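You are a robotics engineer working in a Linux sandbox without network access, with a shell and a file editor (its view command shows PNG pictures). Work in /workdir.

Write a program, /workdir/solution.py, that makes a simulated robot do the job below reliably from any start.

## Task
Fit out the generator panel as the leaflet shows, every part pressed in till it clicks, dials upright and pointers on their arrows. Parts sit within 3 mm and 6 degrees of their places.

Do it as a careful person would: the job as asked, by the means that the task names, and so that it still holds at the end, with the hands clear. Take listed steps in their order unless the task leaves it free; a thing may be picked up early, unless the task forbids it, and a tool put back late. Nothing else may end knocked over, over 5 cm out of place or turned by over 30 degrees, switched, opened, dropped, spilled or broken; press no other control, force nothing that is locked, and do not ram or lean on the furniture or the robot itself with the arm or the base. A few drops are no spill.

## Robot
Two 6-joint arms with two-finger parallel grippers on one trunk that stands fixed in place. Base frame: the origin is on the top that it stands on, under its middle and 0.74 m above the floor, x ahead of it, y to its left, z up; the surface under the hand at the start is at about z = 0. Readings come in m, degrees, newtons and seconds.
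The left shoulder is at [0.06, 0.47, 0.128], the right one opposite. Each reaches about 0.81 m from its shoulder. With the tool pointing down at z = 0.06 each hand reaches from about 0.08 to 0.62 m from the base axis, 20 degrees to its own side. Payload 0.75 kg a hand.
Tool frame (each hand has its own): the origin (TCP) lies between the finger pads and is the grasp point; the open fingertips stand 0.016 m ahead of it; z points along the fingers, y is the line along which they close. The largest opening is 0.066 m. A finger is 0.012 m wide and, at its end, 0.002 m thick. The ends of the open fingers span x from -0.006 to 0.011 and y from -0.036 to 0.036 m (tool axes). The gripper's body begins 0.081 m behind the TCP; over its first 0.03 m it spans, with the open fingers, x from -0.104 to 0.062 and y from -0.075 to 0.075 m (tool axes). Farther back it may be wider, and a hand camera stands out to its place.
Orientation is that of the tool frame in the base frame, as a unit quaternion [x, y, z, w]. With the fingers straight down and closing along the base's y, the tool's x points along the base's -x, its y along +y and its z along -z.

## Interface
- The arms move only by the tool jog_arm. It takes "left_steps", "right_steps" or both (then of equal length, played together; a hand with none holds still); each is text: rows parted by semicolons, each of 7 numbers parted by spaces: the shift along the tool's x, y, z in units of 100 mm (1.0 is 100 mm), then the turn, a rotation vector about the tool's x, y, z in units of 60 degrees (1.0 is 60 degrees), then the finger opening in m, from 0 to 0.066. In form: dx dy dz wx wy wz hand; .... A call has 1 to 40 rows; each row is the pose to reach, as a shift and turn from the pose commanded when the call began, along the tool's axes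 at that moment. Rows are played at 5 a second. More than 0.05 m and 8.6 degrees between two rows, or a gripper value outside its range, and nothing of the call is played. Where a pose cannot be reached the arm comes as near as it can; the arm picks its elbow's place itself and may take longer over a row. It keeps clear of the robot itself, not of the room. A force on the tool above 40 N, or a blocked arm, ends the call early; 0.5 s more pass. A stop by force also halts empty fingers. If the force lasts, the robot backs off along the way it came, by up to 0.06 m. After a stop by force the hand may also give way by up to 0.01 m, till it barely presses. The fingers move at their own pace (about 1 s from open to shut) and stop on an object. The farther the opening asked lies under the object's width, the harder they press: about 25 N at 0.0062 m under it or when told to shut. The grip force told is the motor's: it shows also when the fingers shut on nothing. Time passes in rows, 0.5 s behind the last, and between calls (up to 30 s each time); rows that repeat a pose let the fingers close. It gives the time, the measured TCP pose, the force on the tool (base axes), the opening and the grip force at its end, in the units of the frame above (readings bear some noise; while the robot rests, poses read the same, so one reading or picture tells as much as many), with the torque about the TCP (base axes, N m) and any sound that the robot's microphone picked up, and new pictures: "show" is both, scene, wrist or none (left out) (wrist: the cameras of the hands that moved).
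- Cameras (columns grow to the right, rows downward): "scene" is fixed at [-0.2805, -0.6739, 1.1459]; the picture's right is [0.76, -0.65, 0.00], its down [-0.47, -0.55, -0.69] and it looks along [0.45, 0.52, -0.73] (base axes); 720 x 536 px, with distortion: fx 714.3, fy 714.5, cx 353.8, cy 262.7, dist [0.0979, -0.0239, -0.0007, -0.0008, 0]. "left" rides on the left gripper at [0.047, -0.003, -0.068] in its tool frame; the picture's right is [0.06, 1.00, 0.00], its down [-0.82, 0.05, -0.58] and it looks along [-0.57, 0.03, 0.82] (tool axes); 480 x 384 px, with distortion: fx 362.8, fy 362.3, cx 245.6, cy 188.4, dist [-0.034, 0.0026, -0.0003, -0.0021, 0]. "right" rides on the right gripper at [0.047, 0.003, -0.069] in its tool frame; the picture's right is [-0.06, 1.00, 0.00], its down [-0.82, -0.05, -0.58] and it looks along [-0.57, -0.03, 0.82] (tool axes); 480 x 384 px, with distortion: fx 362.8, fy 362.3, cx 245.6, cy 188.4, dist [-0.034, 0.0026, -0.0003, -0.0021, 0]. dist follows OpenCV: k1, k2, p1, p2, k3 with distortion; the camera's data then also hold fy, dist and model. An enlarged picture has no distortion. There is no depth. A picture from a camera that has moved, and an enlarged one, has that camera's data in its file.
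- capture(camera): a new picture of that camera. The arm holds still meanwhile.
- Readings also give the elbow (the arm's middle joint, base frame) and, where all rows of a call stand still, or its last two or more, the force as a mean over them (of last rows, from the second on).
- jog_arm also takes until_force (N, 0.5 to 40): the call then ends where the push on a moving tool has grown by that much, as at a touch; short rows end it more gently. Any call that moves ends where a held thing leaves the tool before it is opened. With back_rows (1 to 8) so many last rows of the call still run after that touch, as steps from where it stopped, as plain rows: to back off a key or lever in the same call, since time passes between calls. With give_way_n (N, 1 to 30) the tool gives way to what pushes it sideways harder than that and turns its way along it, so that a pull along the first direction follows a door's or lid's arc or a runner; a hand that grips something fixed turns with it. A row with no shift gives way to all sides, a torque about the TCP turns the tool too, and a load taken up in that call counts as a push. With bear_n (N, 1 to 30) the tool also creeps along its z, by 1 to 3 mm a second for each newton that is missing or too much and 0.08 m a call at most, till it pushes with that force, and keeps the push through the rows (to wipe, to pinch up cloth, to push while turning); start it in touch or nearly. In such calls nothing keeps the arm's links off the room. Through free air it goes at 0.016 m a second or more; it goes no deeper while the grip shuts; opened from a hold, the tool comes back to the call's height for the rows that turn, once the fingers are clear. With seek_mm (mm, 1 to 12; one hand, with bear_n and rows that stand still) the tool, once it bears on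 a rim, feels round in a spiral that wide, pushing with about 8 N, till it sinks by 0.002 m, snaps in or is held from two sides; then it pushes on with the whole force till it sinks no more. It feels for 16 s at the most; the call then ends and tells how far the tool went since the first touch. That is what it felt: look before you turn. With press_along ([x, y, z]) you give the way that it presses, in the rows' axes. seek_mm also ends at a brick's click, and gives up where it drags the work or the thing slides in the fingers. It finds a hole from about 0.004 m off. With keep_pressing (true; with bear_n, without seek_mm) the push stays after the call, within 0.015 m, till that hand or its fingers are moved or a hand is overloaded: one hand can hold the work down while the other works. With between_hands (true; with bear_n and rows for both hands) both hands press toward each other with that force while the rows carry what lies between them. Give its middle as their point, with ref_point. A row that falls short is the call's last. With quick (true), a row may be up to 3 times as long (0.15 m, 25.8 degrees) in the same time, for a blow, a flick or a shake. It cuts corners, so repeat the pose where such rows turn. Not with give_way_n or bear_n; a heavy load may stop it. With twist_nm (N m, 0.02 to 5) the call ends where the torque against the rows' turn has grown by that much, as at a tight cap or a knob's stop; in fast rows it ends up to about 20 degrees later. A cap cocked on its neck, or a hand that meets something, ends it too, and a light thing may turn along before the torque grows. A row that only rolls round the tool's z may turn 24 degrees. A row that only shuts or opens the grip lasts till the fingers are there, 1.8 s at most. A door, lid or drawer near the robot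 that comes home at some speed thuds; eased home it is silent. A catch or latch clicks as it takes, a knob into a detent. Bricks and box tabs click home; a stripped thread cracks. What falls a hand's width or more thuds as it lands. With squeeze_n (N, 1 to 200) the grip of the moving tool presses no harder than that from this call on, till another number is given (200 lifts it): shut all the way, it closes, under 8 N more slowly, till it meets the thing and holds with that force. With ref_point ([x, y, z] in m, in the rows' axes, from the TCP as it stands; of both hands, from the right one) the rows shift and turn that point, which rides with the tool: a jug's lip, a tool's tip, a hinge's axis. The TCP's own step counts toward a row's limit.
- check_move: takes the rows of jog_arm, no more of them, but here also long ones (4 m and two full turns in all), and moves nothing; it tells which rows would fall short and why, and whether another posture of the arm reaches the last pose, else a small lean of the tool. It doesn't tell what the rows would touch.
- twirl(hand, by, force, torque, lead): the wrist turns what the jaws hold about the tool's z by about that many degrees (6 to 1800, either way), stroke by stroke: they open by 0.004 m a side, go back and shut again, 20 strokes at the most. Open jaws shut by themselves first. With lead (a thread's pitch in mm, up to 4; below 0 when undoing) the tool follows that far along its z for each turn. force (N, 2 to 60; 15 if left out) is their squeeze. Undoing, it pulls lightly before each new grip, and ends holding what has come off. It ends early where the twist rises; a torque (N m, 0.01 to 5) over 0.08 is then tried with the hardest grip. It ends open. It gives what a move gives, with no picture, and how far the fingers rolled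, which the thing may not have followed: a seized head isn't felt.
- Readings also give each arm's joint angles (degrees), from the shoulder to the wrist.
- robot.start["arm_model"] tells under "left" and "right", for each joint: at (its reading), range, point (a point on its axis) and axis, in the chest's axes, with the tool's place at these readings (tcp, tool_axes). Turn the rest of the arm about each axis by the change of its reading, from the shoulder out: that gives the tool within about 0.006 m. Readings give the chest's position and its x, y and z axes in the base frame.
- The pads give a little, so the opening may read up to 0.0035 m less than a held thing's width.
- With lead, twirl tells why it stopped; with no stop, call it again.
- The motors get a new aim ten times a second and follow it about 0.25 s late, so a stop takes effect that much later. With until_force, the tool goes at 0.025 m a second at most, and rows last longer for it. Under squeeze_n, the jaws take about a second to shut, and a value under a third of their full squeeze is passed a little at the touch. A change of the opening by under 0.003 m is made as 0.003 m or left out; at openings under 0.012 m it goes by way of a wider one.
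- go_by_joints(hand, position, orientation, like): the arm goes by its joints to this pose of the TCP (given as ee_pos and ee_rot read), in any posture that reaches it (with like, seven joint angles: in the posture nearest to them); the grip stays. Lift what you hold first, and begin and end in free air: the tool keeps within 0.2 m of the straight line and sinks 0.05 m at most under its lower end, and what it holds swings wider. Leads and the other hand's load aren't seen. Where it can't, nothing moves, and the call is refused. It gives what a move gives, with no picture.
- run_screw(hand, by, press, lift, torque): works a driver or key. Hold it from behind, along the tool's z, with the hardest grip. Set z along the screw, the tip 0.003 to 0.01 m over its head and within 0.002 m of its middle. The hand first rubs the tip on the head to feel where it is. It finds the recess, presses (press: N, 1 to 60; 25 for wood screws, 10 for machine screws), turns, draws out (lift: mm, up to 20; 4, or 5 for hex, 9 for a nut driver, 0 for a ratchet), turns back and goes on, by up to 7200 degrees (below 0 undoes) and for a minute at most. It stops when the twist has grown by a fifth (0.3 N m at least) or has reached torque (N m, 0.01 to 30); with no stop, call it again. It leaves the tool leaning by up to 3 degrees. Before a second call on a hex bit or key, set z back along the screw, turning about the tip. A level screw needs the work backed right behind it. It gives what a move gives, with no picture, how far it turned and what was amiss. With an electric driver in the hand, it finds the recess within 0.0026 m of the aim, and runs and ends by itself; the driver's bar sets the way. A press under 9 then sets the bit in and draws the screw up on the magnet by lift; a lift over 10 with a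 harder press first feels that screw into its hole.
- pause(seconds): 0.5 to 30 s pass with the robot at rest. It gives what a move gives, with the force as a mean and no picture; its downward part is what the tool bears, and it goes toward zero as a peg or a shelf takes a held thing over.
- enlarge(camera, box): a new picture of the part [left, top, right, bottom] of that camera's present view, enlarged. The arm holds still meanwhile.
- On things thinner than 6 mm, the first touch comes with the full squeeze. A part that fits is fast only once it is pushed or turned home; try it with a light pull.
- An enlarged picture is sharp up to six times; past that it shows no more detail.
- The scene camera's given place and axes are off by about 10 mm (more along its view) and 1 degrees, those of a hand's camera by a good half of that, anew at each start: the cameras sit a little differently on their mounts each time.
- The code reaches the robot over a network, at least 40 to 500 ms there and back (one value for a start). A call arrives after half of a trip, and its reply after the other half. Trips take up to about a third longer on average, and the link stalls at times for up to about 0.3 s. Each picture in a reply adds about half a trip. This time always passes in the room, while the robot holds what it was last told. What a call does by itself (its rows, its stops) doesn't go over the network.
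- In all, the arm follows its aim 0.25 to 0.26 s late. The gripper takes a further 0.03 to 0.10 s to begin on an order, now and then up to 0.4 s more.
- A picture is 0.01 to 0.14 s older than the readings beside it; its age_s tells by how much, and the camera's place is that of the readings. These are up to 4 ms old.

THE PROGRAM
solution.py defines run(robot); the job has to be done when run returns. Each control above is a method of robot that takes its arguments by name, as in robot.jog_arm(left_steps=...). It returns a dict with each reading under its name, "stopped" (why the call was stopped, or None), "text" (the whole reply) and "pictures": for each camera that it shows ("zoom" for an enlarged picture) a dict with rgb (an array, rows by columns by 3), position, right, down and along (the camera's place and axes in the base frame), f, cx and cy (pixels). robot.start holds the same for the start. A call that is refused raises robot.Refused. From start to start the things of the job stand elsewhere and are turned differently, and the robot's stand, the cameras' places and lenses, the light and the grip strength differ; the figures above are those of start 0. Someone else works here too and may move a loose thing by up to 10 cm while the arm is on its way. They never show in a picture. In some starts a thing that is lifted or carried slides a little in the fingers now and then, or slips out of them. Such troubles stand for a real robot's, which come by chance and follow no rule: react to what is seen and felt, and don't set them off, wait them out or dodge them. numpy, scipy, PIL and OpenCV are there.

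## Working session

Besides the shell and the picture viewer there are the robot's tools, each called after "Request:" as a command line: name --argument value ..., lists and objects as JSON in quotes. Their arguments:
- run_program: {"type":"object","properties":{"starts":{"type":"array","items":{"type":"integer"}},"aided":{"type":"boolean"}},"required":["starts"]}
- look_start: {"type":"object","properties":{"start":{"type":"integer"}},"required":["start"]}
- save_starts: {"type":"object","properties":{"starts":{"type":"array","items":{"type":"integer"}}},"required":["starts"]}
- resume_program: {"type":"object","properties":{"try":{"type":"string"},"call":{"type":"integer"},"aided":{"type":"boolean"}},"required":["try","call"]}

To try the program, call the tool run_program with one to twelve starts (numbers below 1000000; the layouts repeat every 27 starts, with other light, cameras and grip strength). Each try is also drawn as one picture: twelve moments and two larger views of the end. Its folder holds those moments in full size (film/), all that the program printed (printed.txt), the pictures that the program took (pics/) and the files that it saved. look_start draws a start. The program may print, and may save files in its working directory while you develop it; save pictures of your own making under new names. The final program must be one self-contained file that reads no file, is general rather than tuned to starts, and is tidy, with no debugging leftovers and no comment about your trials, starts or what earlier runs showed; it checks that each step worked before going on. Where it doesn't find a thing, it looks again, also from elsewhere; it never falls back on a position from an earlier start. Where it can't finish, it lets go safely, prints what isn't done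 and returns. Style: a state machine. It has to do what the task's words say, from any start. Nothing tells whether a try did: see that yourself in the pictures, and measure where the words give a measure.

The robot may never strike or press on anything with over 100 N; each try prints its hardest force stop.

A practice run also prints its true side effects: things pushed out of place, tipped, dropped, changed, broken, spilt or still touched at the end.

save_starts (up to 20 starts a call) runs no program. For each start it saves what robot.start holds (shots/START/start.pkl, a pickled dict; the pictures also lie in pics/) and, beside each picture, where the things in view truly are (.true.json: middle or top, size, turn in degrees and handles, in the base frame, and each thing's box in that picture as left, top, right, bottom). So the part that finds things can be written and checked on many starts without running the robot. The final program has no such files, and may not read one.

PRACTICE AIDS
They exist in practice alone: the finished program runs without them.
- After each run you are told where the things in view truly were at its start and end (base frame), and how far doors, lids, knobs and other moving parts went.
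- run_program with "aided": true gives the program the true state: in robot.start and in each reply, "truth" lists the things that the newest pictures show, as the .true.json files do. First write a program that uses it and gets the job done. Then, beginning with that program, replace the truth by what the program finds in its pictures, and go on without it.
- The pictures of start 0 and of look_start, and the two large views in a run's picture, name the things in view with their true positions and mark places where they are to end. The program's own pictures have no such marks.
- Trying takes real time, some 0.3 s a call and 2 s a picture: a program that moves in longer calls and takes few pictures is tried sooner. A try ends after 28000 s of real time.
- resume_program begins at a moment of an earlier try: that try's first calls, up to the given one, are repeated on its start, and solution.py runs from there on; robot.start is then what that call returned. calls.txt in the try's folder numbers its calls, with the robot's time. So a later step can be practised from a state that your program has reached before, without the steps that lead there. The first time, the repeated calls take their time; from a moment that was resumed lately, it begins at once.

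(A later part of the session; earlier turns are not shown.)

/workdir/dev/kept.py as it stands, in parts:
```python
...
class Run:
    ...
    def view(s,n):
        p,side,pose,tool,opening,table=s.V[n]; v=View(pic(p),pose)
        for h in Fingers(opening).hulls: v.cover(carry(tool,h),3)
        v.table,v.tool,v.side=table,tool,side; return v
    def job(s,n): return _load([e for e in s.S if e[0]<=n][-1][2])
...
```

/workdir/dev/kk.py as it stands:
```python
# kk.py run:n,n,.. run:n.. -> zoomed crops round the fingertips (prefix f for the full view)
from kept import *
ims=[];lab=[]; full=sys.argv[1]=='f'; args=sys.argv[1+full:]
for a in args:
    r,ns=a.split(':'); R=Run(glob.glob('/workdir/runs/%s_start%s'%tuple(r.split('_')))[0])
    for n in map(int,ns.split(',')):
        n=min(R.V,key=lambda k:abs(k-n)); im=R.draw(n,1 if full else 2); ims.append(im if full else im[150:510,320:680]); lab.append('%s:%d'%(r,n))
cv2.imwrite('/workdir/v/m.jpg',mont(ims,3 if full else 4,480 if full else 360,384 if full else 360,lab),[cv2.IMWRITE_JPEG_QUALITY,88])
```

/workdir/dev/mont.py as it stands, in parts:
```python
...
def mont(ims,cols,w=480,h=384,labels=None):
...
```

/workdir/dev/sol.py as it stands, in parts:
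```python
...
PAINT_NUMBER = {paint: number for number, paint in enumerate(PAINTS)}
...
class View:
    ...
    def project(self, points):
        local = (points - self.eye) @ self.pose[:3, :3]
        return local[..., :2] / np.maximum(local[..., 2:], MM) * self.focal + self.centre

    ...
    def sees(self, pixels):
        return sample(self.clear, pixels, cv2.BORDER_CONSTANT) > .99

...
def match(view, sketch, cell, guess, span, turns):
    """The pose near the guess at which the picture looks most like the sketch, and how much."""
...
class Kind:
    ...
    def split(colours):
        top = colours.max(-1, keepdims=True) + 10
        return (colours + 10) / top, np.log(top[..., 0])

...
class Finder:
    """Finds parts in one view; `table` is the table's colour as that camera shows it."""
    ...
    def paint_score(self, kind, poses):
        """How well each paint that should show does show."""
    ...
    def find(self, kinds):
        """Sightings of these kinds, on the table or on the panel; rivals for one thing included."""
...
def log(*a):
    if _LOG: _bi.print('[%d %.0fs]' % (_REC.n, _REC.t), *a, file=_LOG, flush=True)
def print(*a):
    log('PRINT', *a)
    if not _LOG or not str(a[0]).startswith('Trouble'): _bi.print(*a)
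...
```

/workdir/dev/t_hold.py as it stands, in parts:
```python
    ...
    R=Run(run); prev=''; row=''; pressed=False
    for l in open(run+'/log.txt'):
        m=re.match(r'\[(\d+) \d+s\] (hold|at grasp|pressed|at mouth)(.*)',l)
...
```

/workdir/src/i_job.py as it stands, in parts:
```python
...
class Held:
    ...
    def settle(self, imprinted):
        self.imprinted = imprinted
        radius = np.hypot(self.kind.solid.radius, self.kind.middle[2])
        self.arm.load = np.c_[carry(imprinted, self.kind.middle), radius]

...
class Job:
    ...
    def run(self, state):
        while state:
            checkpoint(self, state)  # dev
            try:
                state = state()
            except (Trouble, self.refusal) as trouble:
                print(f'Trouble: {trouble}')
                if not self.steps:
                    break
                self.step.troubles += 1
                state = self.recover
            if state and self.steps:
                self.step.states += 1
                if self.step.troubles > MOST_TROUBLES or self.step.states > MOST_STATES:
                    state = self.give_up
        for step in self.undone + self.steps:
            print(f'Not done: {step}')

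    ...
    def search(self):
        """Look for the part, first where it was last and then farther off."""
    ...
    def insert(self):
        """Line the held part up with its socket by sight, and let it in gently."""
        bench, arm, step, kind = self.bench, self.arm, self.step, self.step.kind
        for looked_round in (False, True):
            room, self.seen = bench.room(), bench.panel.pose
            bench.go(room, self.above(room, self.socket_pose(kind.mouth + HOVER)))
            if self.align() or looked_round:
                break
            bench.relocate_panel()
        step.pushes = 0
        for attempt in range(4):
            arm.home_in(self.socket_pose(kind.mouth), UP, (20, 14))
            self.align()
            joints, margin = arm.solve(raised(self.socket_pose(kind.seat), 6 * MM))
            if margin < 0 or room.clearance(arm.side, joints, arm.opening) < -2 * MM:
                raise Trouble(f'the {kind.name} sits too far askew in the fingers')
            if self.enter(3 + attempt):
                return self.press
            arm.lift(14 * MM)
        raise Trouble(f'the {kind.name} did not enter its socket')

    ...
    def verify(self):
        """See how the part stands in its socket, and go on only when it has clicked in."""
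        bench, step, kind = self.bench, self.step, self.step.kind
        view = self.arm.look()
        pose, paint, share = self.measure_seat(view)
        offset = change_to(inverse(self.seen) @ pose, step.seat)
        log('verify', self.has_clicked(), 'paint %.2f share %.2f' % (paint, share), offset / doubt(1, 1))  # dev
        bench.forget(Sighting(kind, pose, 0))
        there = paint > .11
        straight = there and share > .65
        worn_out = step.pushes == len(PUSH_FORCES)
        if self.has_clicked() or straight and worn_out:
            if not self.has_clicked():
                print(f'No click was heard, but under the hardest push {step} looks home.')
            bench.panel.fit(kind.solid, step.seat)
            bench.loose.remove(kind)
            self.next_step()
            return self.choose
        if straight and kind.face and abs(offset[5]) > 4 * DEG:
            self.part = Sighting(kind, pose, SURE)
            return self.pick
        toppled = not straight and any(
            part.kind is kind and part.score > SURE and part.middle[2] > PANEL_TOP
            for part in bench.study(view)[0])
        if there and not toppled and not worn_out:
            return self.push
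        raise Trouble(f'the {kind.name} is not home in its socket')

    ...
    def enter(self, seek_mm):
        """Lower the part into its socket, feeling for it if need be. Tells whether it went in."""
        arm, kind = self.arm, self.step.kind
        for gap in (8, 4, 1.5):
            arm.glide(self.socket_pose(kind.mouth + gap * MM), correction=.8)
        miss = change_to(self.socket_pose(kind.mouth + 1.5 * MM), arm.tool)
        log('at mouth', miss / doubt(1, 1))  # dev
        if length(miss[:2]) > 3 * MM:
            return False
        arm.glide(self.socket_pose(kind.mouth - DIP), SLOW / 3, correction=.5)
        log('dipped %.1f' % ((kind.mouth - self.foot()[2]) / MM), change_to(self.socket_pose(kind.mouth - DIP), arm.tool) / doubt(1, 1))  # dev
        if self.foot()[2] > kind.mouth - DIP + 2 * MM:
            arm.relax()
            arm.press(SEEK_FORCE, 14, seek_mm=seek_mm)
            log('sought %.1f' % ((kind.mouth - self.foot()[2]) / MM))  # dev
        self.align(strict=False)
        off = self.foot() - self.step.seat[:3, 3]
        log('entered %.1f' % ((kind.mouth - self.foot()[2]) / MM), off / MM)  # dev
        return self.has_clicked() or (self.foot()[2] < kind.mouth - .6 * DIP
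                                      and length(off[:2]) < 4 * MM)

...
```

```bash
cd /workdir && cat > dev/ins.py <<'EOF'
# ins.py pattern runs.. : one line per step, with all attempts
import sys,re
pat=sys.argv[1]
for run in sys.argv[2:]:
    row=''; name=None; t0=0
    def flush():
        if row and re.search(pat,row): print(row)
    for l in open(run+'/log.txt'):
        m=re.match(r'\[(\d+) (\d+)s\] (.*)',l)
        if not m: continue
        n,ts,t=m.groups(); t=re.sub(r'\[ +','[',re.sub(' +',' ',t)).strip(); w=t.split()
        v=re.search(r'\[(.*?)\]',t)
        try: v=[float(x) for x in v.group(1).split()]
        except Exception: v=None
        if t.startswith('== '):
            st=w[1]
            if st=='choose' and (name is None or done): flush(); row='%s@%s %s:'%(run.split('/')[-1].replace('start',''),n,' '.join(w[2:-2])); name=1; done=False
            if st in('search','recover','give_up'): row+=' %s@%s'%(st.upper(),n)
            if st=='insert': row+=' |I@%s'%n
        if t.startswith('leg'): row+=' |'+re.search(r'(left|right) lean \S+',t).group(0).replace(' lean','').replace('left','L').replace('right','R')
        if t.startswith('hold') and (float(w[3])<.7 or abs(v[0])>1 or abs(v[2])>1 or abs(v[4])>2.5): row+=' h%s(%.1f,%.1f,%.0f)'%(w[3][1:],v[0],v[2],v[4])
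        if t.startswith('grip') and float(w[2])<.5: row+=' g%s'%w[2][1:]
        if t.startswith('panel') and (float(w[2])<.65 or max(map(abs,v[:2]))>2): row+=' p%s(%.1f,%.1f)'%(w[2][1:],v[0],v[1])
        if t.startswith('at mouth') and max(map(abs,v[:2]))>1: row+=' M(%.1f,%.1f)'%tuple(v[:2])
        if t.startswith('dipped'): row+=' d'+w[1]
        if t.startswith('sought'): row+=' S'+w[1]
        if t.startswith('entered'): row+=' e%s(%.1f,%.1f)'%(w[1],v[0],v[1])
        if t.startswith('askew'): row+=' a'+w[1]
        if t.startswith('pressed'): row+=' P%s%s'%('!' if 'True' in t else '',w[3])
        if t.startswith('pushed'): row+=' PUSH%s'%('!' if 'True' in t else '')
        if t.startswith('verify'):
            row+=' v%s%s/%s(%.1f,%.1f,%.1f,%.0f)'%('!' if 'True' in t else '',w[3][1:],w[5][1:],*v[:3],v[5]); done='True' in t
        if t.startswith('face'): row+=' f%s/%s'%(w[1][1:],w[3])
        if t.startswith('relocate'): row+=' RELOC'
        if 'passed its limit' in t: row+=' STOP'
        if t.startswith('PRINT'):
            row+=' <<'+t[6:].replace('Trouble: ','')[:50]+'>>'
            if 'No click' in t: done=True
        if t.startswith('== give_up'): done=True
    flush()
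EOF
python3 dev/ins.py . runs/028_start0; python3 dev/ins.py '<<|knob|STOP|SEARCH' runs/028_start{2,3,10,14,22}
```

```text
028_0@104 speed meter: |L -0 |I@119 f.66/-0.0 f.68/-0.0 d2.9 S27.1 f.67/-0.0 e26.9(0.2,-0.1) P!-0.4 v!.56/.82(-0.5,-0.5,-0.7,-0)
028_0@139 oil gauge: |R -10 |I@155 f.87/-1.0 f.87/-0.0 M(0.9,-1.1) d9.5 f.87/-0.0 e9.7(-0.5,-1.2) a0.0 P-0.4 v.62/.84(0.5,-0.2,0.7,-0) PUSH! v!.59/.83(0.5,-0.1,-0.6,-0)
028_0@182 buzzer: |L 5 <<the buzzer does not show where it was>> RECOVER@187 SEARCH@199 |L 10 |I@215 d0.4 S18.3 e19.2(-0.1,-0.2) P!-0.1 v!.47/.98(-0.1,-0.7,-1.1,-0)
028_0@234 mushroom button: |R 25 |I@248 d2.4 STOP S2.6 e1.4(0.0,-5.3) d3.1 S22.8 e21.1(0.8,-0.0) P!-1.1 v!.39/.00(0.2,-0.1,-2.1,0)
028_0@278 bulb: |R -5 |L -50 |L -0 |I@337 M(-0.4,-1.3) d1.3 S5.3 h.00(-0.3,-4.0,0) e1.9(-3.2,2.5) d6.4 e6.0(-0.3,0.2) P1.5 v.22/.81(-0.1,0.1,0.5,-0) PUSH v.23/.82(0.3,-0.2,0.5,-0) PUSH v.23/.82(0.5,-0.0,0.4,-0) PUSH! v!.24/.82(-0.1,-0.0,-0.3,0)
028_0@400 bulb: |L 5 |L 40 |L -0 |I@456 d6.9 e7.1(-0.2,-0.2) P0.3 v.22/.80(-0.2,0.2,0.3,0) PUSH! v!.20/.78(-0.2,-0.2,-0.0,0)
028_0@485 bulb: |L -15 |L -50 |L -0 |I@544 d7.2 e7.3(-0.0,-0.2) P!-3.2 v!.23/.75(-0.4,0.1,-0.7,0)
028_0@561 bulb: |L -15 |L 40 |L -0 |I@626 d4.1 S11.8 e11.3(-0.3,-0.4) P!-1.3 v!.26/.82(0.3,-0.2,-0.6,-0)
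028_0@643 white lens: |L 5 |I@657 d2.8 S7.0 h.77(-1.6,-5.3,-19) e1.3(-0.6,-0.1) d5.0 h.67(-0.4,0.2,-1) e5.4(-0.1,0.1) P!2.2 v!.21/.91(0.1,-0.3,1.3,-0)
028_0@688 green lens: |L -0 |I@702 d3.0 S10.5 e10.8(0.7,0.1) P!-1.3 v!.41/.92(0.5,0.2,-1.4,-0)
028_0@720 orange lens: |R 20 |I@735 d8.8 e8.6(0.0,-0.3) P!-4.5 v!.38/.92(0.5,0.0,-1.7,0)
028_0@752 red lens: |L -0 |I@766 d6.1 e6.7(-1.1,-0.5) P!-4.5 v!.40/.98(-0.2,-0.3,-1.4,0)
028_0@782 blue button: |L -37 |L -0 |I@819 d8.1 e9.5(0.4,0.3) P!-2.6 v!.47/.79(0.1,0.3,-0.2,0)
028_0@836 green button: |L -43 |L -0 |I@872 d6.2 e6.1(0.7,0.8) P!-1.3 v!.48/.78(0.4,0.1,-0.7,0)
028_0@890 red button: |R -37 h.67(0.1,-0.0,0) h.69(0.2,-0.3,0) |L 5 |I@931 d7.8 e8.0(-0.2,0.4) P!-0.4 v!.46/.84(-0.4,0.1,-1.4,0)
028_0@947 yellow button: |L -38 |L -0 |I@984 M(-0.3,-1.6) d6.0 e6.0(-0.3,0.8) P!-2.5 v!.49/.78(0.2,0.3,-1.1,0)
028_0@1000 black knob: |L 10 |I@1013 f.92/-1.0 f.93/-0.5 d7.8 f.95/0.5 e8.9(-0.1,-0.1) a0.2 P!-1.5 v!.84/.75(0.0,-0.2,1.7,0)
028_0@1029 grey knob: |R -25 |L 10 |I@1070 f.83/-3.5 f.85/-0.5 d3.1 S12.7 f.83/0.0 e12.5(-0.2,-0.1) a0.1 P!-1.7 v!.70/.81(-0.0,-0.3,0.1,-0)
028_0@1091 : <<All parts are in.>>
028_2@127 oil gauge: |R 30 <<the oil gauge does not show where it was>> RECOVER@135 |L 20 |I@155 f.80/0.0 f.79/0.0 d6.9 f.81/0.0 e6.9(-0.4,-0.2) a-0.4 P!-1.7 v!.61/.83(-0.3,-0.0,-1.3,-0)
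028_2@233 bulb: |L -5 |L 40 |L 10 |I@293 d6.8 e6.2(-0.1,0.3) P-3.0 v.33/.82(0.2,-0.1,0.4,0) PUSH v.33/.86(-0.2,0.1,0.2,-0) STOP PUSH v.34/.93(-0.5,-0.2,0.8,0) STOP PUSH! v!.35/.88(-0.2,-0.2,-0.2,-0)
028_2@343 bulb: |R -10 |L -50 h.92(-3.6,5.2,-4) |L 5 <<the bulb does not show where it was>> RECOVER@396 |L -25 |L -50 |L 5 |I@464 d6.7 e6.5(-0.2,-0.7) P-2.8 v.29/.82(0.2,-0.0,1.0,0) PUSH! v!.33/.78(-0.1,-0.2,0.1,0)
028_2@853 red button: SEARCH@853 SEARCH@870 SEARCH@920 <<the red button was not found>> RECOVER@941 SEARCH@943 |R -45 g.30 |R -38 |R -5 |I@1011 M(-1.8,0.6) d6.4 e7.6(-1.8,1.2) P!-1.1 v!.13/.83(-0.1,0.2,-0.1,0)
028_2@1110 black knob: |L -0 |I@1124 f.95/1.5 f.95/-0.0 d2.3 S6.4 h.74(-2.6,-2.2,-15) f.97/4.0 e4.6(0.2,0.7) a4.0 P!-1.0 v!.81/.86(-0.2,0.1,1.8,15)
028_2@1145 grey knob: |R 15 |I@1162 f.78/2.0 f.80/-0.5 d9.3 f.82/0.0 e8.4(0.6,0.3) a0.3 P!-0.3 v!.75/.86(-0.3,-0.3,-0.3,0)
028_2@1178 : <<All parts are in.>>
028_3@460 bulb: SEARCH@469 |L -0 |L 40 |L -0 |I@545 d1.8 S11.8 h.85(-2.4,-1.2,-4) e10.5(-0.4,0.5) P-0.7 v.26/.87(-0.1,0.3,0.9,-0) PUSH! v!.23/.85(0.1,-0.0,-0.4,-0)
028_3@605 green lens: |L -0 <<the green lens does not show where it was>> RECOVER@610 |L -5 |I@633 d6.8 e7.6(-0.5,0.2) P!-1.5 v!.45/.87(-0.0,0.4,-0.9,-0)
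028_3@649 orange lens: |R 25 |I@664 d2.4 STOP S7.1 h.70(2.1,5.2,3) e10.7(-7.6,-1.1) h.65(-0.1,-0.2,-0) d-9.1 S10.8 h.65(-0.1,-0.6,-0) e10.2(-6.7,-0.9) h.65(-0.0,0.0,-0) d-5.7 S10.5 h.67(-0.1,-0.9,-0) e9.6(-5.8,-0.9) h.65(-0.1,0.1,-0) M(1.9,-0.8) d1.5 S10.2 h.65(0.1,-0.1,0) e9.6(-5.8,-0.9) <<the orange lens did not enter its socket>> RECOVER@720 h.65(0.1,-0.5,-0) h.67(-0.0,0.1,-0) |L 20 |I@749 d6.5 e6.8(-0.2,0.1) P!-1.2 v!.42/.91(0.3,-0.2,0.9,0)
028_3@1056 black knob: |L -0 |I@1070 f.94/1.5 f.94/-0.0 M(1.2,0.4) d5.0 STOP S13.5 f.94/3.5 e12.3(0.1,0.7) a3.2 P!0.3 v!.85/.77(-0.1,0.8,0.9,-1)
028_3@1091 grey knob: |R -0 |I@1107 f.86/1.0 f.86/0.0 d3.3 S14.5 f.84/3.0 e12.0(0.3,1.4) a2.4 P!0.2 v!.75/.57(0.0,-0.1,3.0,0)
028_3@1127 : <<All parts are in.>>
 <<the left arm was halted: out of reach>> RECOVER@72 <<the left arm was halted: out of reach>> RECOVER@157 <<the left arm was halted: out of reach>> RECOVER@249
028_10@957 blue button: |R -38 |L 15 |I@995 M(1.1,1.2) d6.4 e6.4(-0.3,-0.2) STOP P1.6 v.65/.86(0.4,0.4,0.2,0) STOP PUSH! v!.59/.81(-0.1,0.3,-0.8,-0)
028_10@1226 black knob: |L 5 |I@1240 f.87/1.0 f.87/-0.0 d5.4 f.88/-0.0 e5.2(-0.3,0.0) a0.0 P!0.7 v!.88/.81(-0.0,-0.2,2.1,-0)
028_10@1257 grey knob: |R 10 |I@1273 f.76/-1.5 f.77/-0.0 M(-0.6,-1.9) d6.0 f.76/-0.5 e7.5(0.2,0.4) a-0.2 P!-3.8 v!.82/.80(-0.1,0.3,-1.6,0)
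028_10@1289 : <<All parts are in.>>
028_14@276 bulb: |L 5 |L -50 |L -0 |I@333 d6.6 e7.1(-0.1,0.5) P-1.9 v.19/.73(0.3,0.3,0.4,-0) PUSH v.22/.77(0.0,0.1,0.4,-0) STOP PUSH v.23/.75(-0.0,0.2,0.4,-0) STOP PUSH! v!.18/.73(-0.1,0.4,-0.1,-0)
028_14@569 bulb: SEARCH@579 SEARCH@595 |L -5 |L -50 |L -0 |I@689 M(1.4,0.5) d7.1 p.57(0.2,0.0) e7.3(0.5,0.1) P-3.6 v.21/.75(0.4,0.1,0.2,-0) PUSH! v!.26/.73(0.3,-0.2,-0.0,-0)
028_14@1146 black knob: SEARCH@1164 SEARCH@1187 SEARCH@1205 SEARCH@1226 <<the black knob was not found>> RECOVER@1298 SEARCH@1300 SEARCH@1311 SEARCH@1325 SEARCH@1369 <<the black knob was not found>> RECOVER@1424 SEARCH@1426 SEARCH@1446 SEARCH@1494 <<the left arm was halted: out of reach>> RECOVER@1542 SEARCH@1544 <<the black knob was not found>> RECOVER@1544 SEARCH@1546 SEARCH@1565 SEARCH@1598 <<the left arm was halted: out of reach>> RECOVER@1626 SEARCH@1628 <<the black knob was not found>> GIVE_UP@1628
028_14@1628 grey knob: |L -0 |I@1642 f.82/-2.0 f.79/2.0 M(-1.5,-0.5) d1.2 S12.7 h.82(0.1,-1.1,-0) f.82/-0.5 e12.0(0.6,-0.3) a-0.9 P!-3.8 v!.72/.88(0.4,-0.2,0.9,-1)
028_14@1661 : <<Not done: the black knob at (112, -8) mm on the pa>>
028_22@346 bulb: |L -10 |L 40 <<the bulb does not show where it was>> RECOVER@374 |L 40 |L -45 |L -0 |I@443 d5.6 e5.2(-0.3,0.2) P!-2.1 v!.27/.78(-0.1,0.0,-0.6,-0)
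028_22@709 blue button: |R 38 |L 5 |I@747 d6.5 e6.7(-0.2,0.1) P0.9 v.61/.83(0.3,0.1,0.4,0) STOP PUSH! v!.61/.85(0.1,0.8,-0.9,-0)
028_22@978 black knob: |L -0 |I@991 f.95/-0.5 f.95/0.0 d7.0 f.95/-0.0 e7.9(-0.4,-0.0) a0.5 P!-4.4 v!.84/.74(-0.3,-0.1,2.1,1)
028_22@1007 grey knob: |R 5 |I@1023 f.90/3.0 f.91/-0.5 d5.3 f.92/0.0 p.60(0.1,-0.9) e5.2(-0.5,0.9) a0.6 P!-0.9 v!.85/.80(0.2,-0.1,1.6,2)
028_22@1039 : <<All parts are in.>>
```

```bash
cd /workdir && grep -n -B2 -A2 'out of reach' runs/028_start10/log.txt | cut -c1-420 | head -40; grep -n 'out of reach' runs/028_start14/log.txt | cut -c1-420; cat dev/calls.py dev/kept.py
```

```text
31-[67 152s] study right [('white lens', 0.58, 1.0)]
32-[69 156s] study right [('green button', 0.36, 0.1), ('bulb', 0.21, -0.0)]
33:[71 166s]    < jog_arm left hand out of reach, approached as far as the arm can: row 15 (row 15: the arm would meet the robot's body; short by 0.006 m and 3.0 degrees)
34:[72 167s] PRINT Trouble: the left arm was halted: out of reach
35-[72 167s] == recover speed meter cpu 22
36-[72 167s] == prepare speed meter cpu 22
--
69-[153 348s] study left [('green button', 0.38, 0.1)]
70-[155 352s] study left [('bulb', 0.37, -0.0)]
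71:[156 357s]    < jog_arm left hand out of reach, approached as far as the arm can: row 14 (row 14: the arm would meet the robot's body; short by 0.008 m and 2.0 degrees)
72:[157 358s] PRINT Trouble: the left arm was halted: out of reach
73-[157 358s] == recover speed meter cpu 46
74-[157 358s] == prepare speed meter cpu 46
--
110-[244 551s] study left [('speed meter', 0.48, 1.0), ('buzzer', 0.42, 1.0)]
111-[246 557s] study left [('green button', 0.3, 0.1)]
112:[248 564s]    < jog_arm left hand out of reach, approached as far as the arm can: row 2 (row 2: the arm would meet the robot's body; short by 0.01 m and 2.0 degrees)
113:[249 565s] PRINT Trouble: the left arm was halted: out of reach
114-[249 565s] == recover speed meter cpu 71
115-[249 565s] == prepare speed meter cpu 71
897:[1541 2427s]    < jog_arm left hand out of reach, approached as far as the arm can: row 15 (row 15: the arm would meet the robot's body; short by 0.011 m and 2.0 degrees)
898:[1542 2428s] PRINT Trouble: the left arm was halted: out of reach
948:[1625 2572s]    < jog_arm left hand out of reach, approached as far as the arm can: row 12 (row 12: the arm would meet the robot's body; short by 0.011 m and 3.0 degrees)
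949:[1626 2573s] PRINT Trouble: the left arm was halted: out of reach
import sys; sys.path[:0]=['/workdir/dev']
from sol import *; from io_ import *
from builtins import print
np.set_printoptions(suppress=True,precision=1,linewidth=200)
run,a,b=sys.argv[1],int(sys.argv[2]),int(sys.argv[3]); L=rec(run)
n0=int(open(run+'/log.txt').read(9)[1:].split()[0]); n0=0 if n0<=2 else n0
for k,(name,arg,r) in enumerate(L[1:],n0+1):
    if a<=k<=b and name!='enlarge':
        side='left' if 'left_steps' in arg or arg.get('hand')=='left' else 'right'
        rows=arg.get(side+'_steps','').split(';'); T=frame(r[side+'_ee_pos'],Rotation.from_quat(r[side+'_ee_rot']).as_matrix())
        print(k,name,side,len(rows),'last',' '.join('%.3f'%float(x) for x in rows[-1].split()),'| pos',np.array(r[side+'_ee_pos'])*1e3,'q',joints_for(side,T)[0]/DEG,'F',np.array(r[side+'_ft_force']),'open %.1f'%(r[side+'_opening']*1e3),r['stopped'] or '',{k:v for k,v in arg.items() if k in('bear_n','seek_mm')} or '')
# kept.py run n1 n2 ... -> v/m.jpg : views with the fitted models
import sys; sys.path[:0]=['/workdir/dev']
from sol import *; from sol import _states,_load; from io_ import *; from draw import *; from mont import mont
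from builtins import print
np.set_printoptions(suppress=True,precision=2,linewidth=200)
KINDS={k.name:k for k,_ in KIT}
def kept(run):
    f=open(run+'/keep.pkl','rb'); L=[]
    try:
        while 1: L.append(pickle.load(f))
    except EOFError: pass
    return L
class Run:
    def __init__(s,run):
        s.run=run; s.K=kept(run); V=[e for e in s.K if e[1]=='view']; P=sorted(glob.glob(run+'/pics/*_zoom.png'),key=lambda p:int(p.split('/')[-1].split('_')[0]))[-len(V):]
        s.V={e[0]:(p,e[2],*e[3]) for e,p in zip(V,P)}; s.S=list(_states(run))
    def view(s,n):
        p,side,pose,tool,opening,table=s.V[n]; v=View(pic(p),pose)
        for h in Fingers(opening).hulls: v.cover(carry(tool,h),3)
        v.table,v.tool,v.side=table,tool,side; return v
    def job(s,n): return _load([e for e in s.S if e[0]<=n][-1][2])
    def draw(s,n,k=1.5,marks=True):
        v=s.view(n); im=img(v,k)
        for e in s.K:
            if e[0]==n and e[1]!='view' and marks: dots(im,v,s.job(n).bench.panel if e[2]=='panel' else KINDS[e[2]].solid,e[3],k,(0,255,255) if e[2]=='panel' else (0,0,255))
        return im
if __name__=='__main__':
    R=Run(sys.argv[1]); ns=list(map(int,sys.argv[2:])); c=2 if len(ns)<5 else 3; w=720 if c==2 else 480
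    cv2.imwrite('/workdir/v/m.jpg',mont([R.draw(n,w/480) for n in ns],c,w,int(w*.8),ns),[cv2.IMWRITE_JPEG_QUALITY,90])
```

```bash
cd /workdir && grep -n 'black knob' runs/028_start14/log.txt | cut -c1-300 | head -30; sed -n '/^\[1146 /,/^\[1298 /p' runs/028_start14/log.txt | cut -c1-200 | head -70
```

```text
26:[57 114s] study left [('black knob', 0.6, 1.0)]
337:[585 903s] study right [('orange lens', 0.51, 1.0), ('black knob', 0.5, 1.0), ('green button', 0.3, 0.1), ('bulb', 0.24, 0.0)]
346:[597 927s] study right [('black knob', 0.51, 1.0)]
686:[1146 1702s] == choose black knob cpu 98
687:[1146 1702s] == examine black knob cpu 98
692:[1155 1717s] == choose black knob cpu 99
693:[1155 1717s] == examine black knob cpu 99
698:[1164 1734s] == choose black knob cpu 101
699:[1164 1734s] == search black knob cpu 101
706:[1178 1753s] study left [('black knob', 0.2, 1.0)]
707:[1178 1753s] == choose black knob cpu 104
708:[1178 1753s] == examine black knob cpu 104
713:[1187 1769s] == choose black knob cpu 105
714:[1187 1769s] == search black knob cpu 105
718:[1196 1783s] study right [('black knob', 0.25, -0.1)]
719:[1196 1783s] == choose black knob cpu 107
720:[1196 1783s] == examine black knob cpu 107
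725:[1205 1800s] == choose black knob cpu 108
726:[1205 1800s] == search black knob cpu 108
732:[1217 1819s] study left [('grey knob', 0.44, 1.0), ('black knob', 0.24, 1.0)]
733:[1217 1819s] == choose black knob cpu 111
734:[1217 1819s] == examine black knob cpu 111
739:[1226 1834s] == choose black knob cpu 112
740:[1226 1834s] == search black knob cpu 112
769:[1298 1981s] PRINT Trouble: the black knob was not found
770:[1298 1981s] == recover black knob cpu 118
771:[1300 1983s] == choose black knob cpu 118
772:[1300 1983s] == search black knob cpu 118
773:[1303 1990s] study left [('black knob', 0.59, 1.0), ('grey knob', 0.43, 1.0)]
774:[1303 1990s] == choose black knob cpu 119
[1146 1702s] verify True paint 0.49 share 0.78 [-0.11 -0.13 -1.31 -0.36 -0.56  0.  ]
[1146 1702s] == choose black knob cpu 98
[1146 1702s] == examine black knob cpu 98
[1148 1705s] study left []
[1150 1706s] study left []
[1153 1714s] study left []
[1155 1717s] study left []
[1155 1717s] == choose black knob cpu 99
[1155 1717s] == examine black knob cpu 99
[1157 1720s] study left [('grey knob', 0.45, 1.0)]
[1159 1723s] study left []
[1161 1727s] study left []
[1164 1734s] study left [('grey knob', 0.52, 1.0)]
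[1164 1734s] == choose black knob cpu 101
[1164 1734s] == search black knob cpu 101
[1166 1737s] study left []
[1168 1740s] study left []
[1170 1742s] study left [('grey knob', 0.52, 1.0)]
[1172 1746s] study left []
[1174 1748s] study left []
[1176 1750s] study left [('grey knob', 0.52, 1.0)]
[1178 1753s] study left [('black knob', 0.2, 1.0)]
[1178 1753s] == choose black knob cpu 104
[1178 1753s] == examine black knob cpu 104
[1181 1759s] study left []
[1183 1762s] study left []
[1185 1765s] study left []
[1187 1769s] study left []
[1187 1769s] == choose black knob cpu 105
[1187 1769s] == search black knob cpu 105
[1190 1776s] study right []
[1192 1778s] study right []
[1194 1781s] study right []
[1196 1783s] study right [('black knob', 0.25, -0.1)]
[1196 1783s] == choose black knob cpu 107
[1196 1783s] == examine black knob cpu 107
[1198 1786s] study right []
[1201 1793s] study left []
[1203 1797s] study left []
[1205 1800s] study left []
[1205 1800s] == choose black knob cpu 108
[1205 1800s] == search black knob cpu 108
[1207 1802s] study left [('grey knob', 0.43, 1.0)]
[1209 1805s] study left []
[1211 1808s] study left []
[1213 1811s] study left [('grey knob', 0.52, 1.0)]
[1215 1815s] study left []
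[1217 1819s] study left [('grey knob', 0.44, 1.0), ('black knob', 0.24, 1.0)]
[1217 1819s] == choose black knob cpu 111
[1217 1819s] == examine black knob cpu 111
[1219 1822s] study left []
[1221 1825s] study left []
[1223 1829s] study left []
[1226 1834s] study left []
[1226 1834s] == choose black knob cpu 112
[1226 1834s] == search black knob cpu 112
[1228 1837s] study left []
[1230 1840s] study left []
[1235 1853s] study right []
[1240 1866s] study left []
[1242 1869s] study left []
[1244 1872s] study left []
[1246 1877s] study left []
[1248 1882s] study left []
[1250 1887s] study left []
[1255 1900s] study right []
[1257 1902s] study right []
[1259 1904s] study right []
[1262 1912s] study right []
[1265 1920s] study left []
```

```bash
cd /workdir && python3 dev/kk.py f 028_14:57,585,597,1148,1150,1153,1155,1303,1306 && python3 dev/calls.py runs/028_start10 69 72;  python3 dev/calls.py runs/028_start10 154 157; python3 dev/calls.py runs/028_start10 245 249; python3 dev/calls.py runs/028_start14 1539 1542; python3 dev/calls.py runs/028_start14 1623 1626
```

```text
70 jog_arm right 24 last -4.096 -1.246 -3.140 0.551 -0.416 -1.671 0.066 | pos [ 263.  -473.5  237.1] q 0.13387140178593537 F [9.4 1.4 4.4] open 66.0  
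71 jog_arm left 15 last 1.862 -0.440 0.326 0.204 0.264 -1.521 0.066 | pos [ 84.7 422.3 202.7] q 20.633037156234487 F [5.1 0.4 5.8] open 66.0  
72 go_by_joints left 1 last  | pos [ 85.3 423.2 202.6] q 22.783990632535104 F [ 0.8 -1.   0. ] open 66.0  
154 jog_arm left 11 last -1.145 2.469 -0.376 0.303 -0.010 -0.954 0.066 | pos [380.6 455.  198.7] q 7.521361708974729 F [12.9  1.   3.5] open 66.0  
156 jog_arm left 15 last 0.137 3.297 0.039 -0.680 0.209 1.357 0.066 | pos [ 68.7 407.  199.3] q -25.90279374110113 F [ 7.3 -2.8  3.9] open 66.0  
157 go_by_joints left 1 last  | pos [ 68.5 407.  199. ] q -26.130142399589126 F [2.  1.6 0.7] open 66.0  
245 jog_arm left 20 last -0.637 -3.101 -0.571 -0.689 0.108 1.354 0.066 | pos [459.5 186.5 203.7] q -48.4797176754499 F [ 15.4 -17.8   4.5] open 66.0  
247 jog_arm left 18 last 1.224 -5.117 0.137 0.853 -0.013 -1.669 0.066 | pos [ 47.4 517.8 227.1] q 31.898767557638717 F [4.8 1.4 5.6] open 66.0  
248 jog_arm left 2 last 0.108 -0.247 0.290 0.053 -0.005 -0.128 0.066 | pos [ 29.7 502.2 207.8] q 36.855190231550615 F [4.8 1.4 4.8] open 66.0  
249 go_by_joints left 1 last  | pos [ 29.5 501.9 207.7] q 36.8728103472773 F [-1.1 -0.5  0.1] open 66.0  
1539 jog_arm left 14 last -2.817 3.398 -2.269 0.211 -0.644 -0.477 0.066 | pos [476.7 268.3 183.2] q -24.032789130666394 F [16.3 -8.6  3.7] open 65.7  
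1541 jog_arm left 15 last 3.500 3.534 -0.235 -0.331 0.610 0.963 0.066 | pos [ 12.4 417.4 206.7] q -61.31176476293963 F [ 5.2 -6.9  3. ] open 65.7  
1542 go_by_joints left 1 last  | pos [ 12.1 417.8 206.5] q -61.25137924839823 F [ 2.6  1.  -0.2] open 65.7  
1623 jog_arm left 11 last 0.210 0.846 0.308 0.173 -0.277 -1.004 0.066 | pos [136.  144.4 187.5] q -74.58848246785577 F [-2.4  9.6 -5.3] open 65.7  
1625 jog_arm left 12 last 1.373 -3.099 -0.190 0.282 0.527 -0.966 0.066 | pos [117.6 467.1 199.4] q -60.38885363443674 F [ 2.8 -7.6  3.2] open 65.7  
1626 go_by_joints left 1 last  | pos [117.5 467.2 199.3] q -60.406620535929214 F [-1.3  0.5  0.6] open 65.7  
```

View /workdir/v/m.jpg

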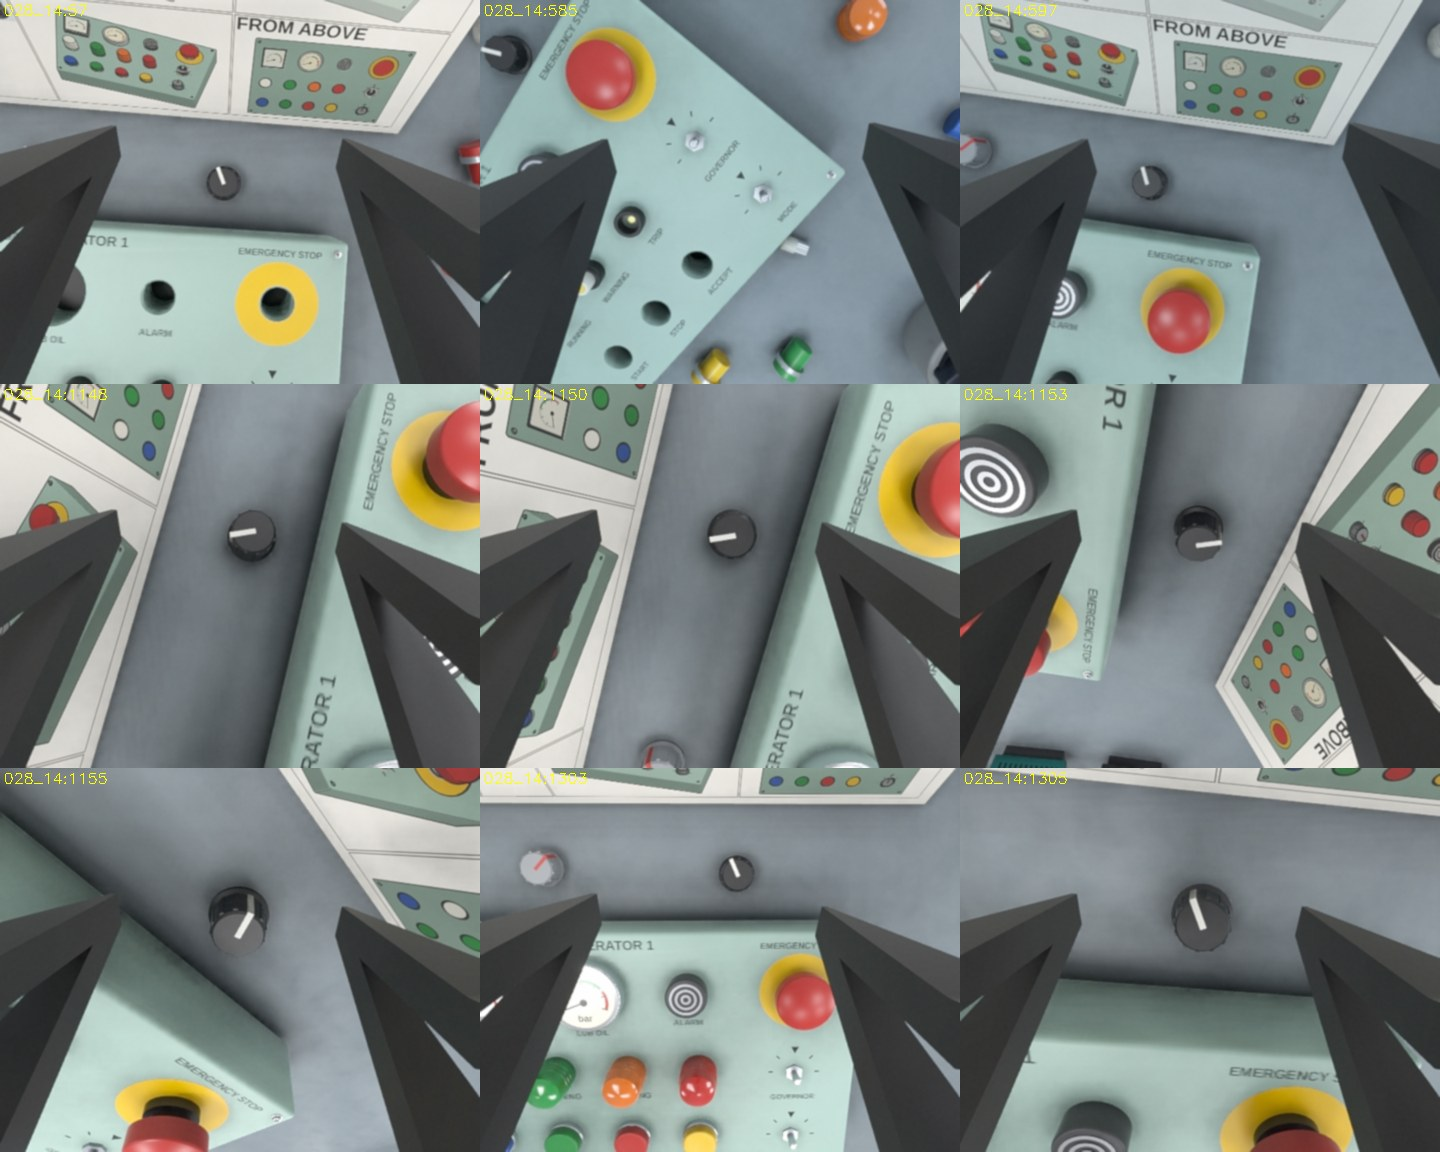

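```bash
cd /workdir && cat > dev/t_f.py <<'EOF'
# t_f.py run n.. : finder masks
from kept import *
R=Run(sys.argv[1]); ims=[]
for n in map(int,sys.argv[2:]):
    v=R.view(n); job=R.job(n); F=Finder(v,v.table,job.bench.panel)
    print(n,'table',v.table,[(p.kind.name,round(p.score,2)) for p in F.find(dict.fromkeys(job.bench.loose))])
    for s in job.bench.sightings:
        if v.sees(v.project(s.middle[None]))[0]:
            t=F.settle(s.kind,s.pose); print('   old',s.kind.name,round(s.score,2),s.middle*1e3,'->',round(t.score,2),t.middle*1e3, 'paint %.2f'%F.paint_score(t.kind,t.pose))
    ims+=[img(v,1),cv2.cvtColor(np.uint8(F.bare*255),cv2.COLOR_GRAY2BGR),cv2.cvtColor(np.ascontiguousarray(F.likeness[...,PAINT_NUMBER['black']]),cv2.COLOR_GRAY2BGR)]
cv2.imwrite('/workdir/v/m.jpg',mont(ims,3,480,384,['']*len(ims)))
EOF
cd dev && python3 t_f.py ../runs/028_start14 1148 1155 1306
```

```text
1148 table [132.66 144.14 151.53] []
   old black knob 0.51 [464.89  44.58   9.11] -> 0.31 [461.24  43.51   9.02] paint 0.88
   old buzzer 0.23 [463.4   44.03  16.61] -> 0.25 [462.52  46.46  16.53] paint 0.90
1155 table [132.66 144.14 151.53] []Traceback (most recent call last):
  File "/workdir/dev/t_f.py", line 5, in <module>
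    v=R.view(n); job=R.job(n); F=Finder(v,v.table,job.bench.panel)
  File "/workdir/dev/kept.py", line 18, in view
    p,side,pose,tool,opening,table=s.V[n]; v=View(pic(p),pose)
                                   ~~~^^^
KeyError: 1306
```

View /workdir/v/m.jpg

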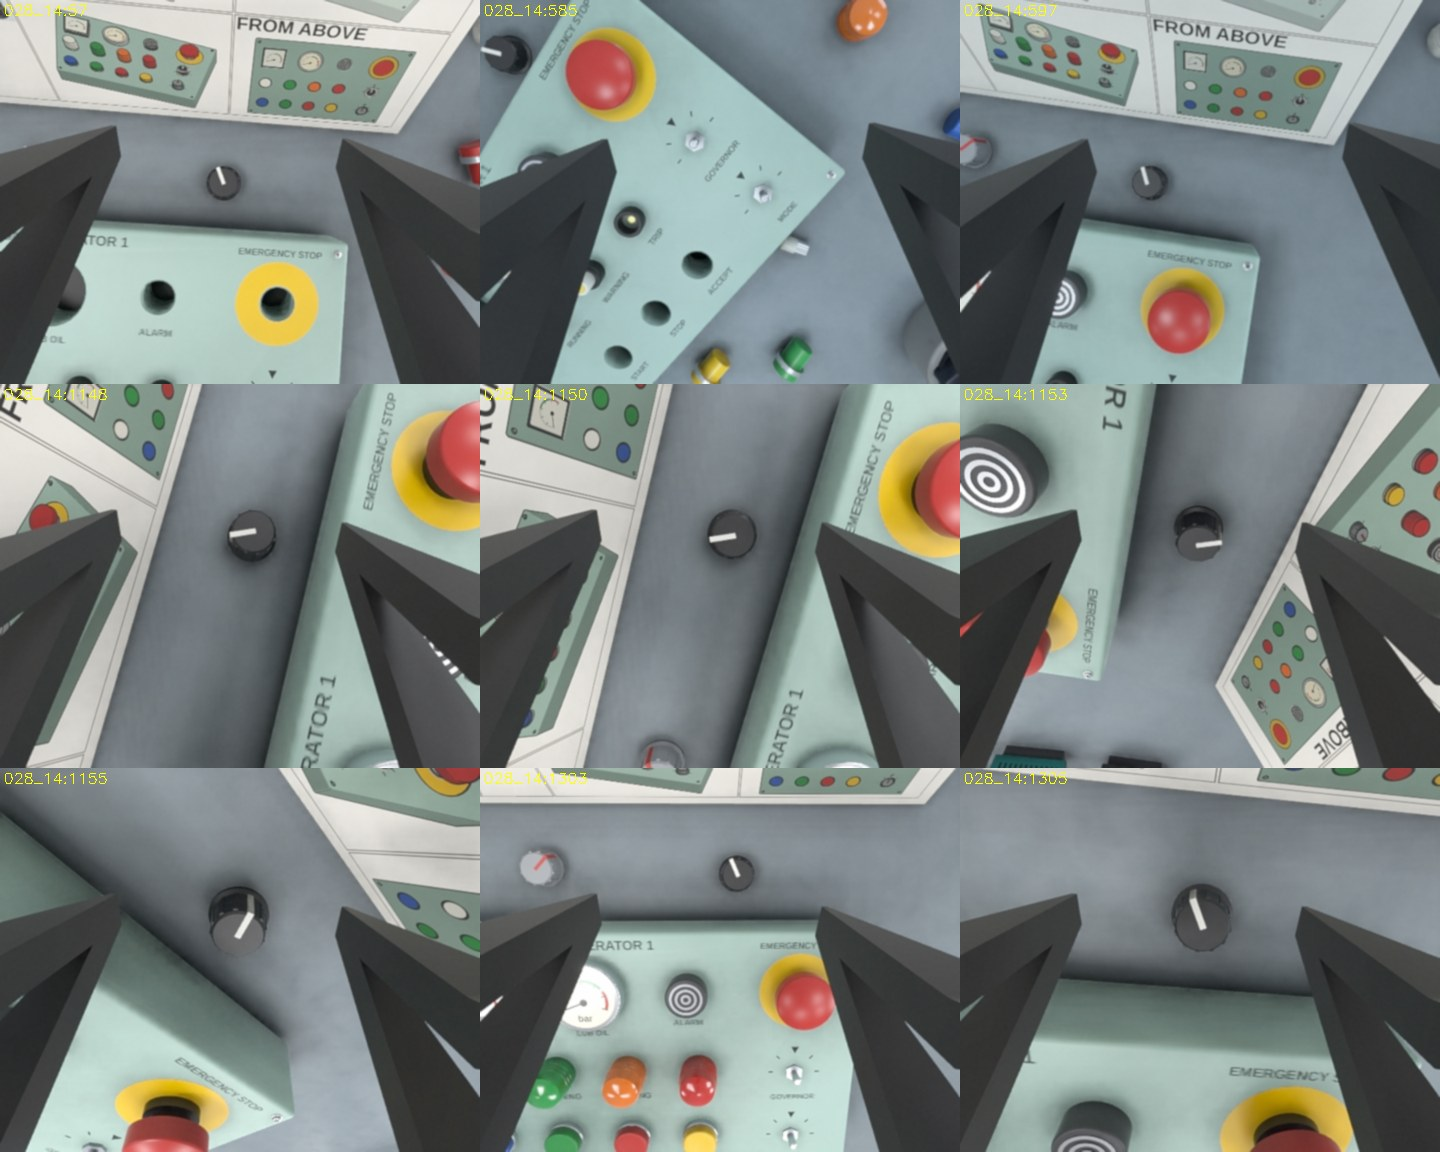

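```bash
cd /workdir/dev && python3 t_f.py ../runs/028_start14 1148 1155 1305
```

```text
1148 table [132.66 144.14 151.53] []
   old black knob 0.51 [464.89  44.58   9.11] -> 0.31 [461.24  43.51   9.02] paint 0.88
   old buzzer 0.23 [463.4   44.03  16.61] -> 0.25 [462.52  46.46  16.53] paint 0.90
1155 table [132.66 144.14 151.53] []
1305 table [132.66 144.14 151.53] []
   old black knob 0.59 [462.69  42.51   8.98] -> 0.57 [462.65  43.62   8.72] paint 0.90
   old black knob 0.23 [426.09  71.72  13.37] -> 0.02 [427.69  70.34  13.38] paint 0.78
```

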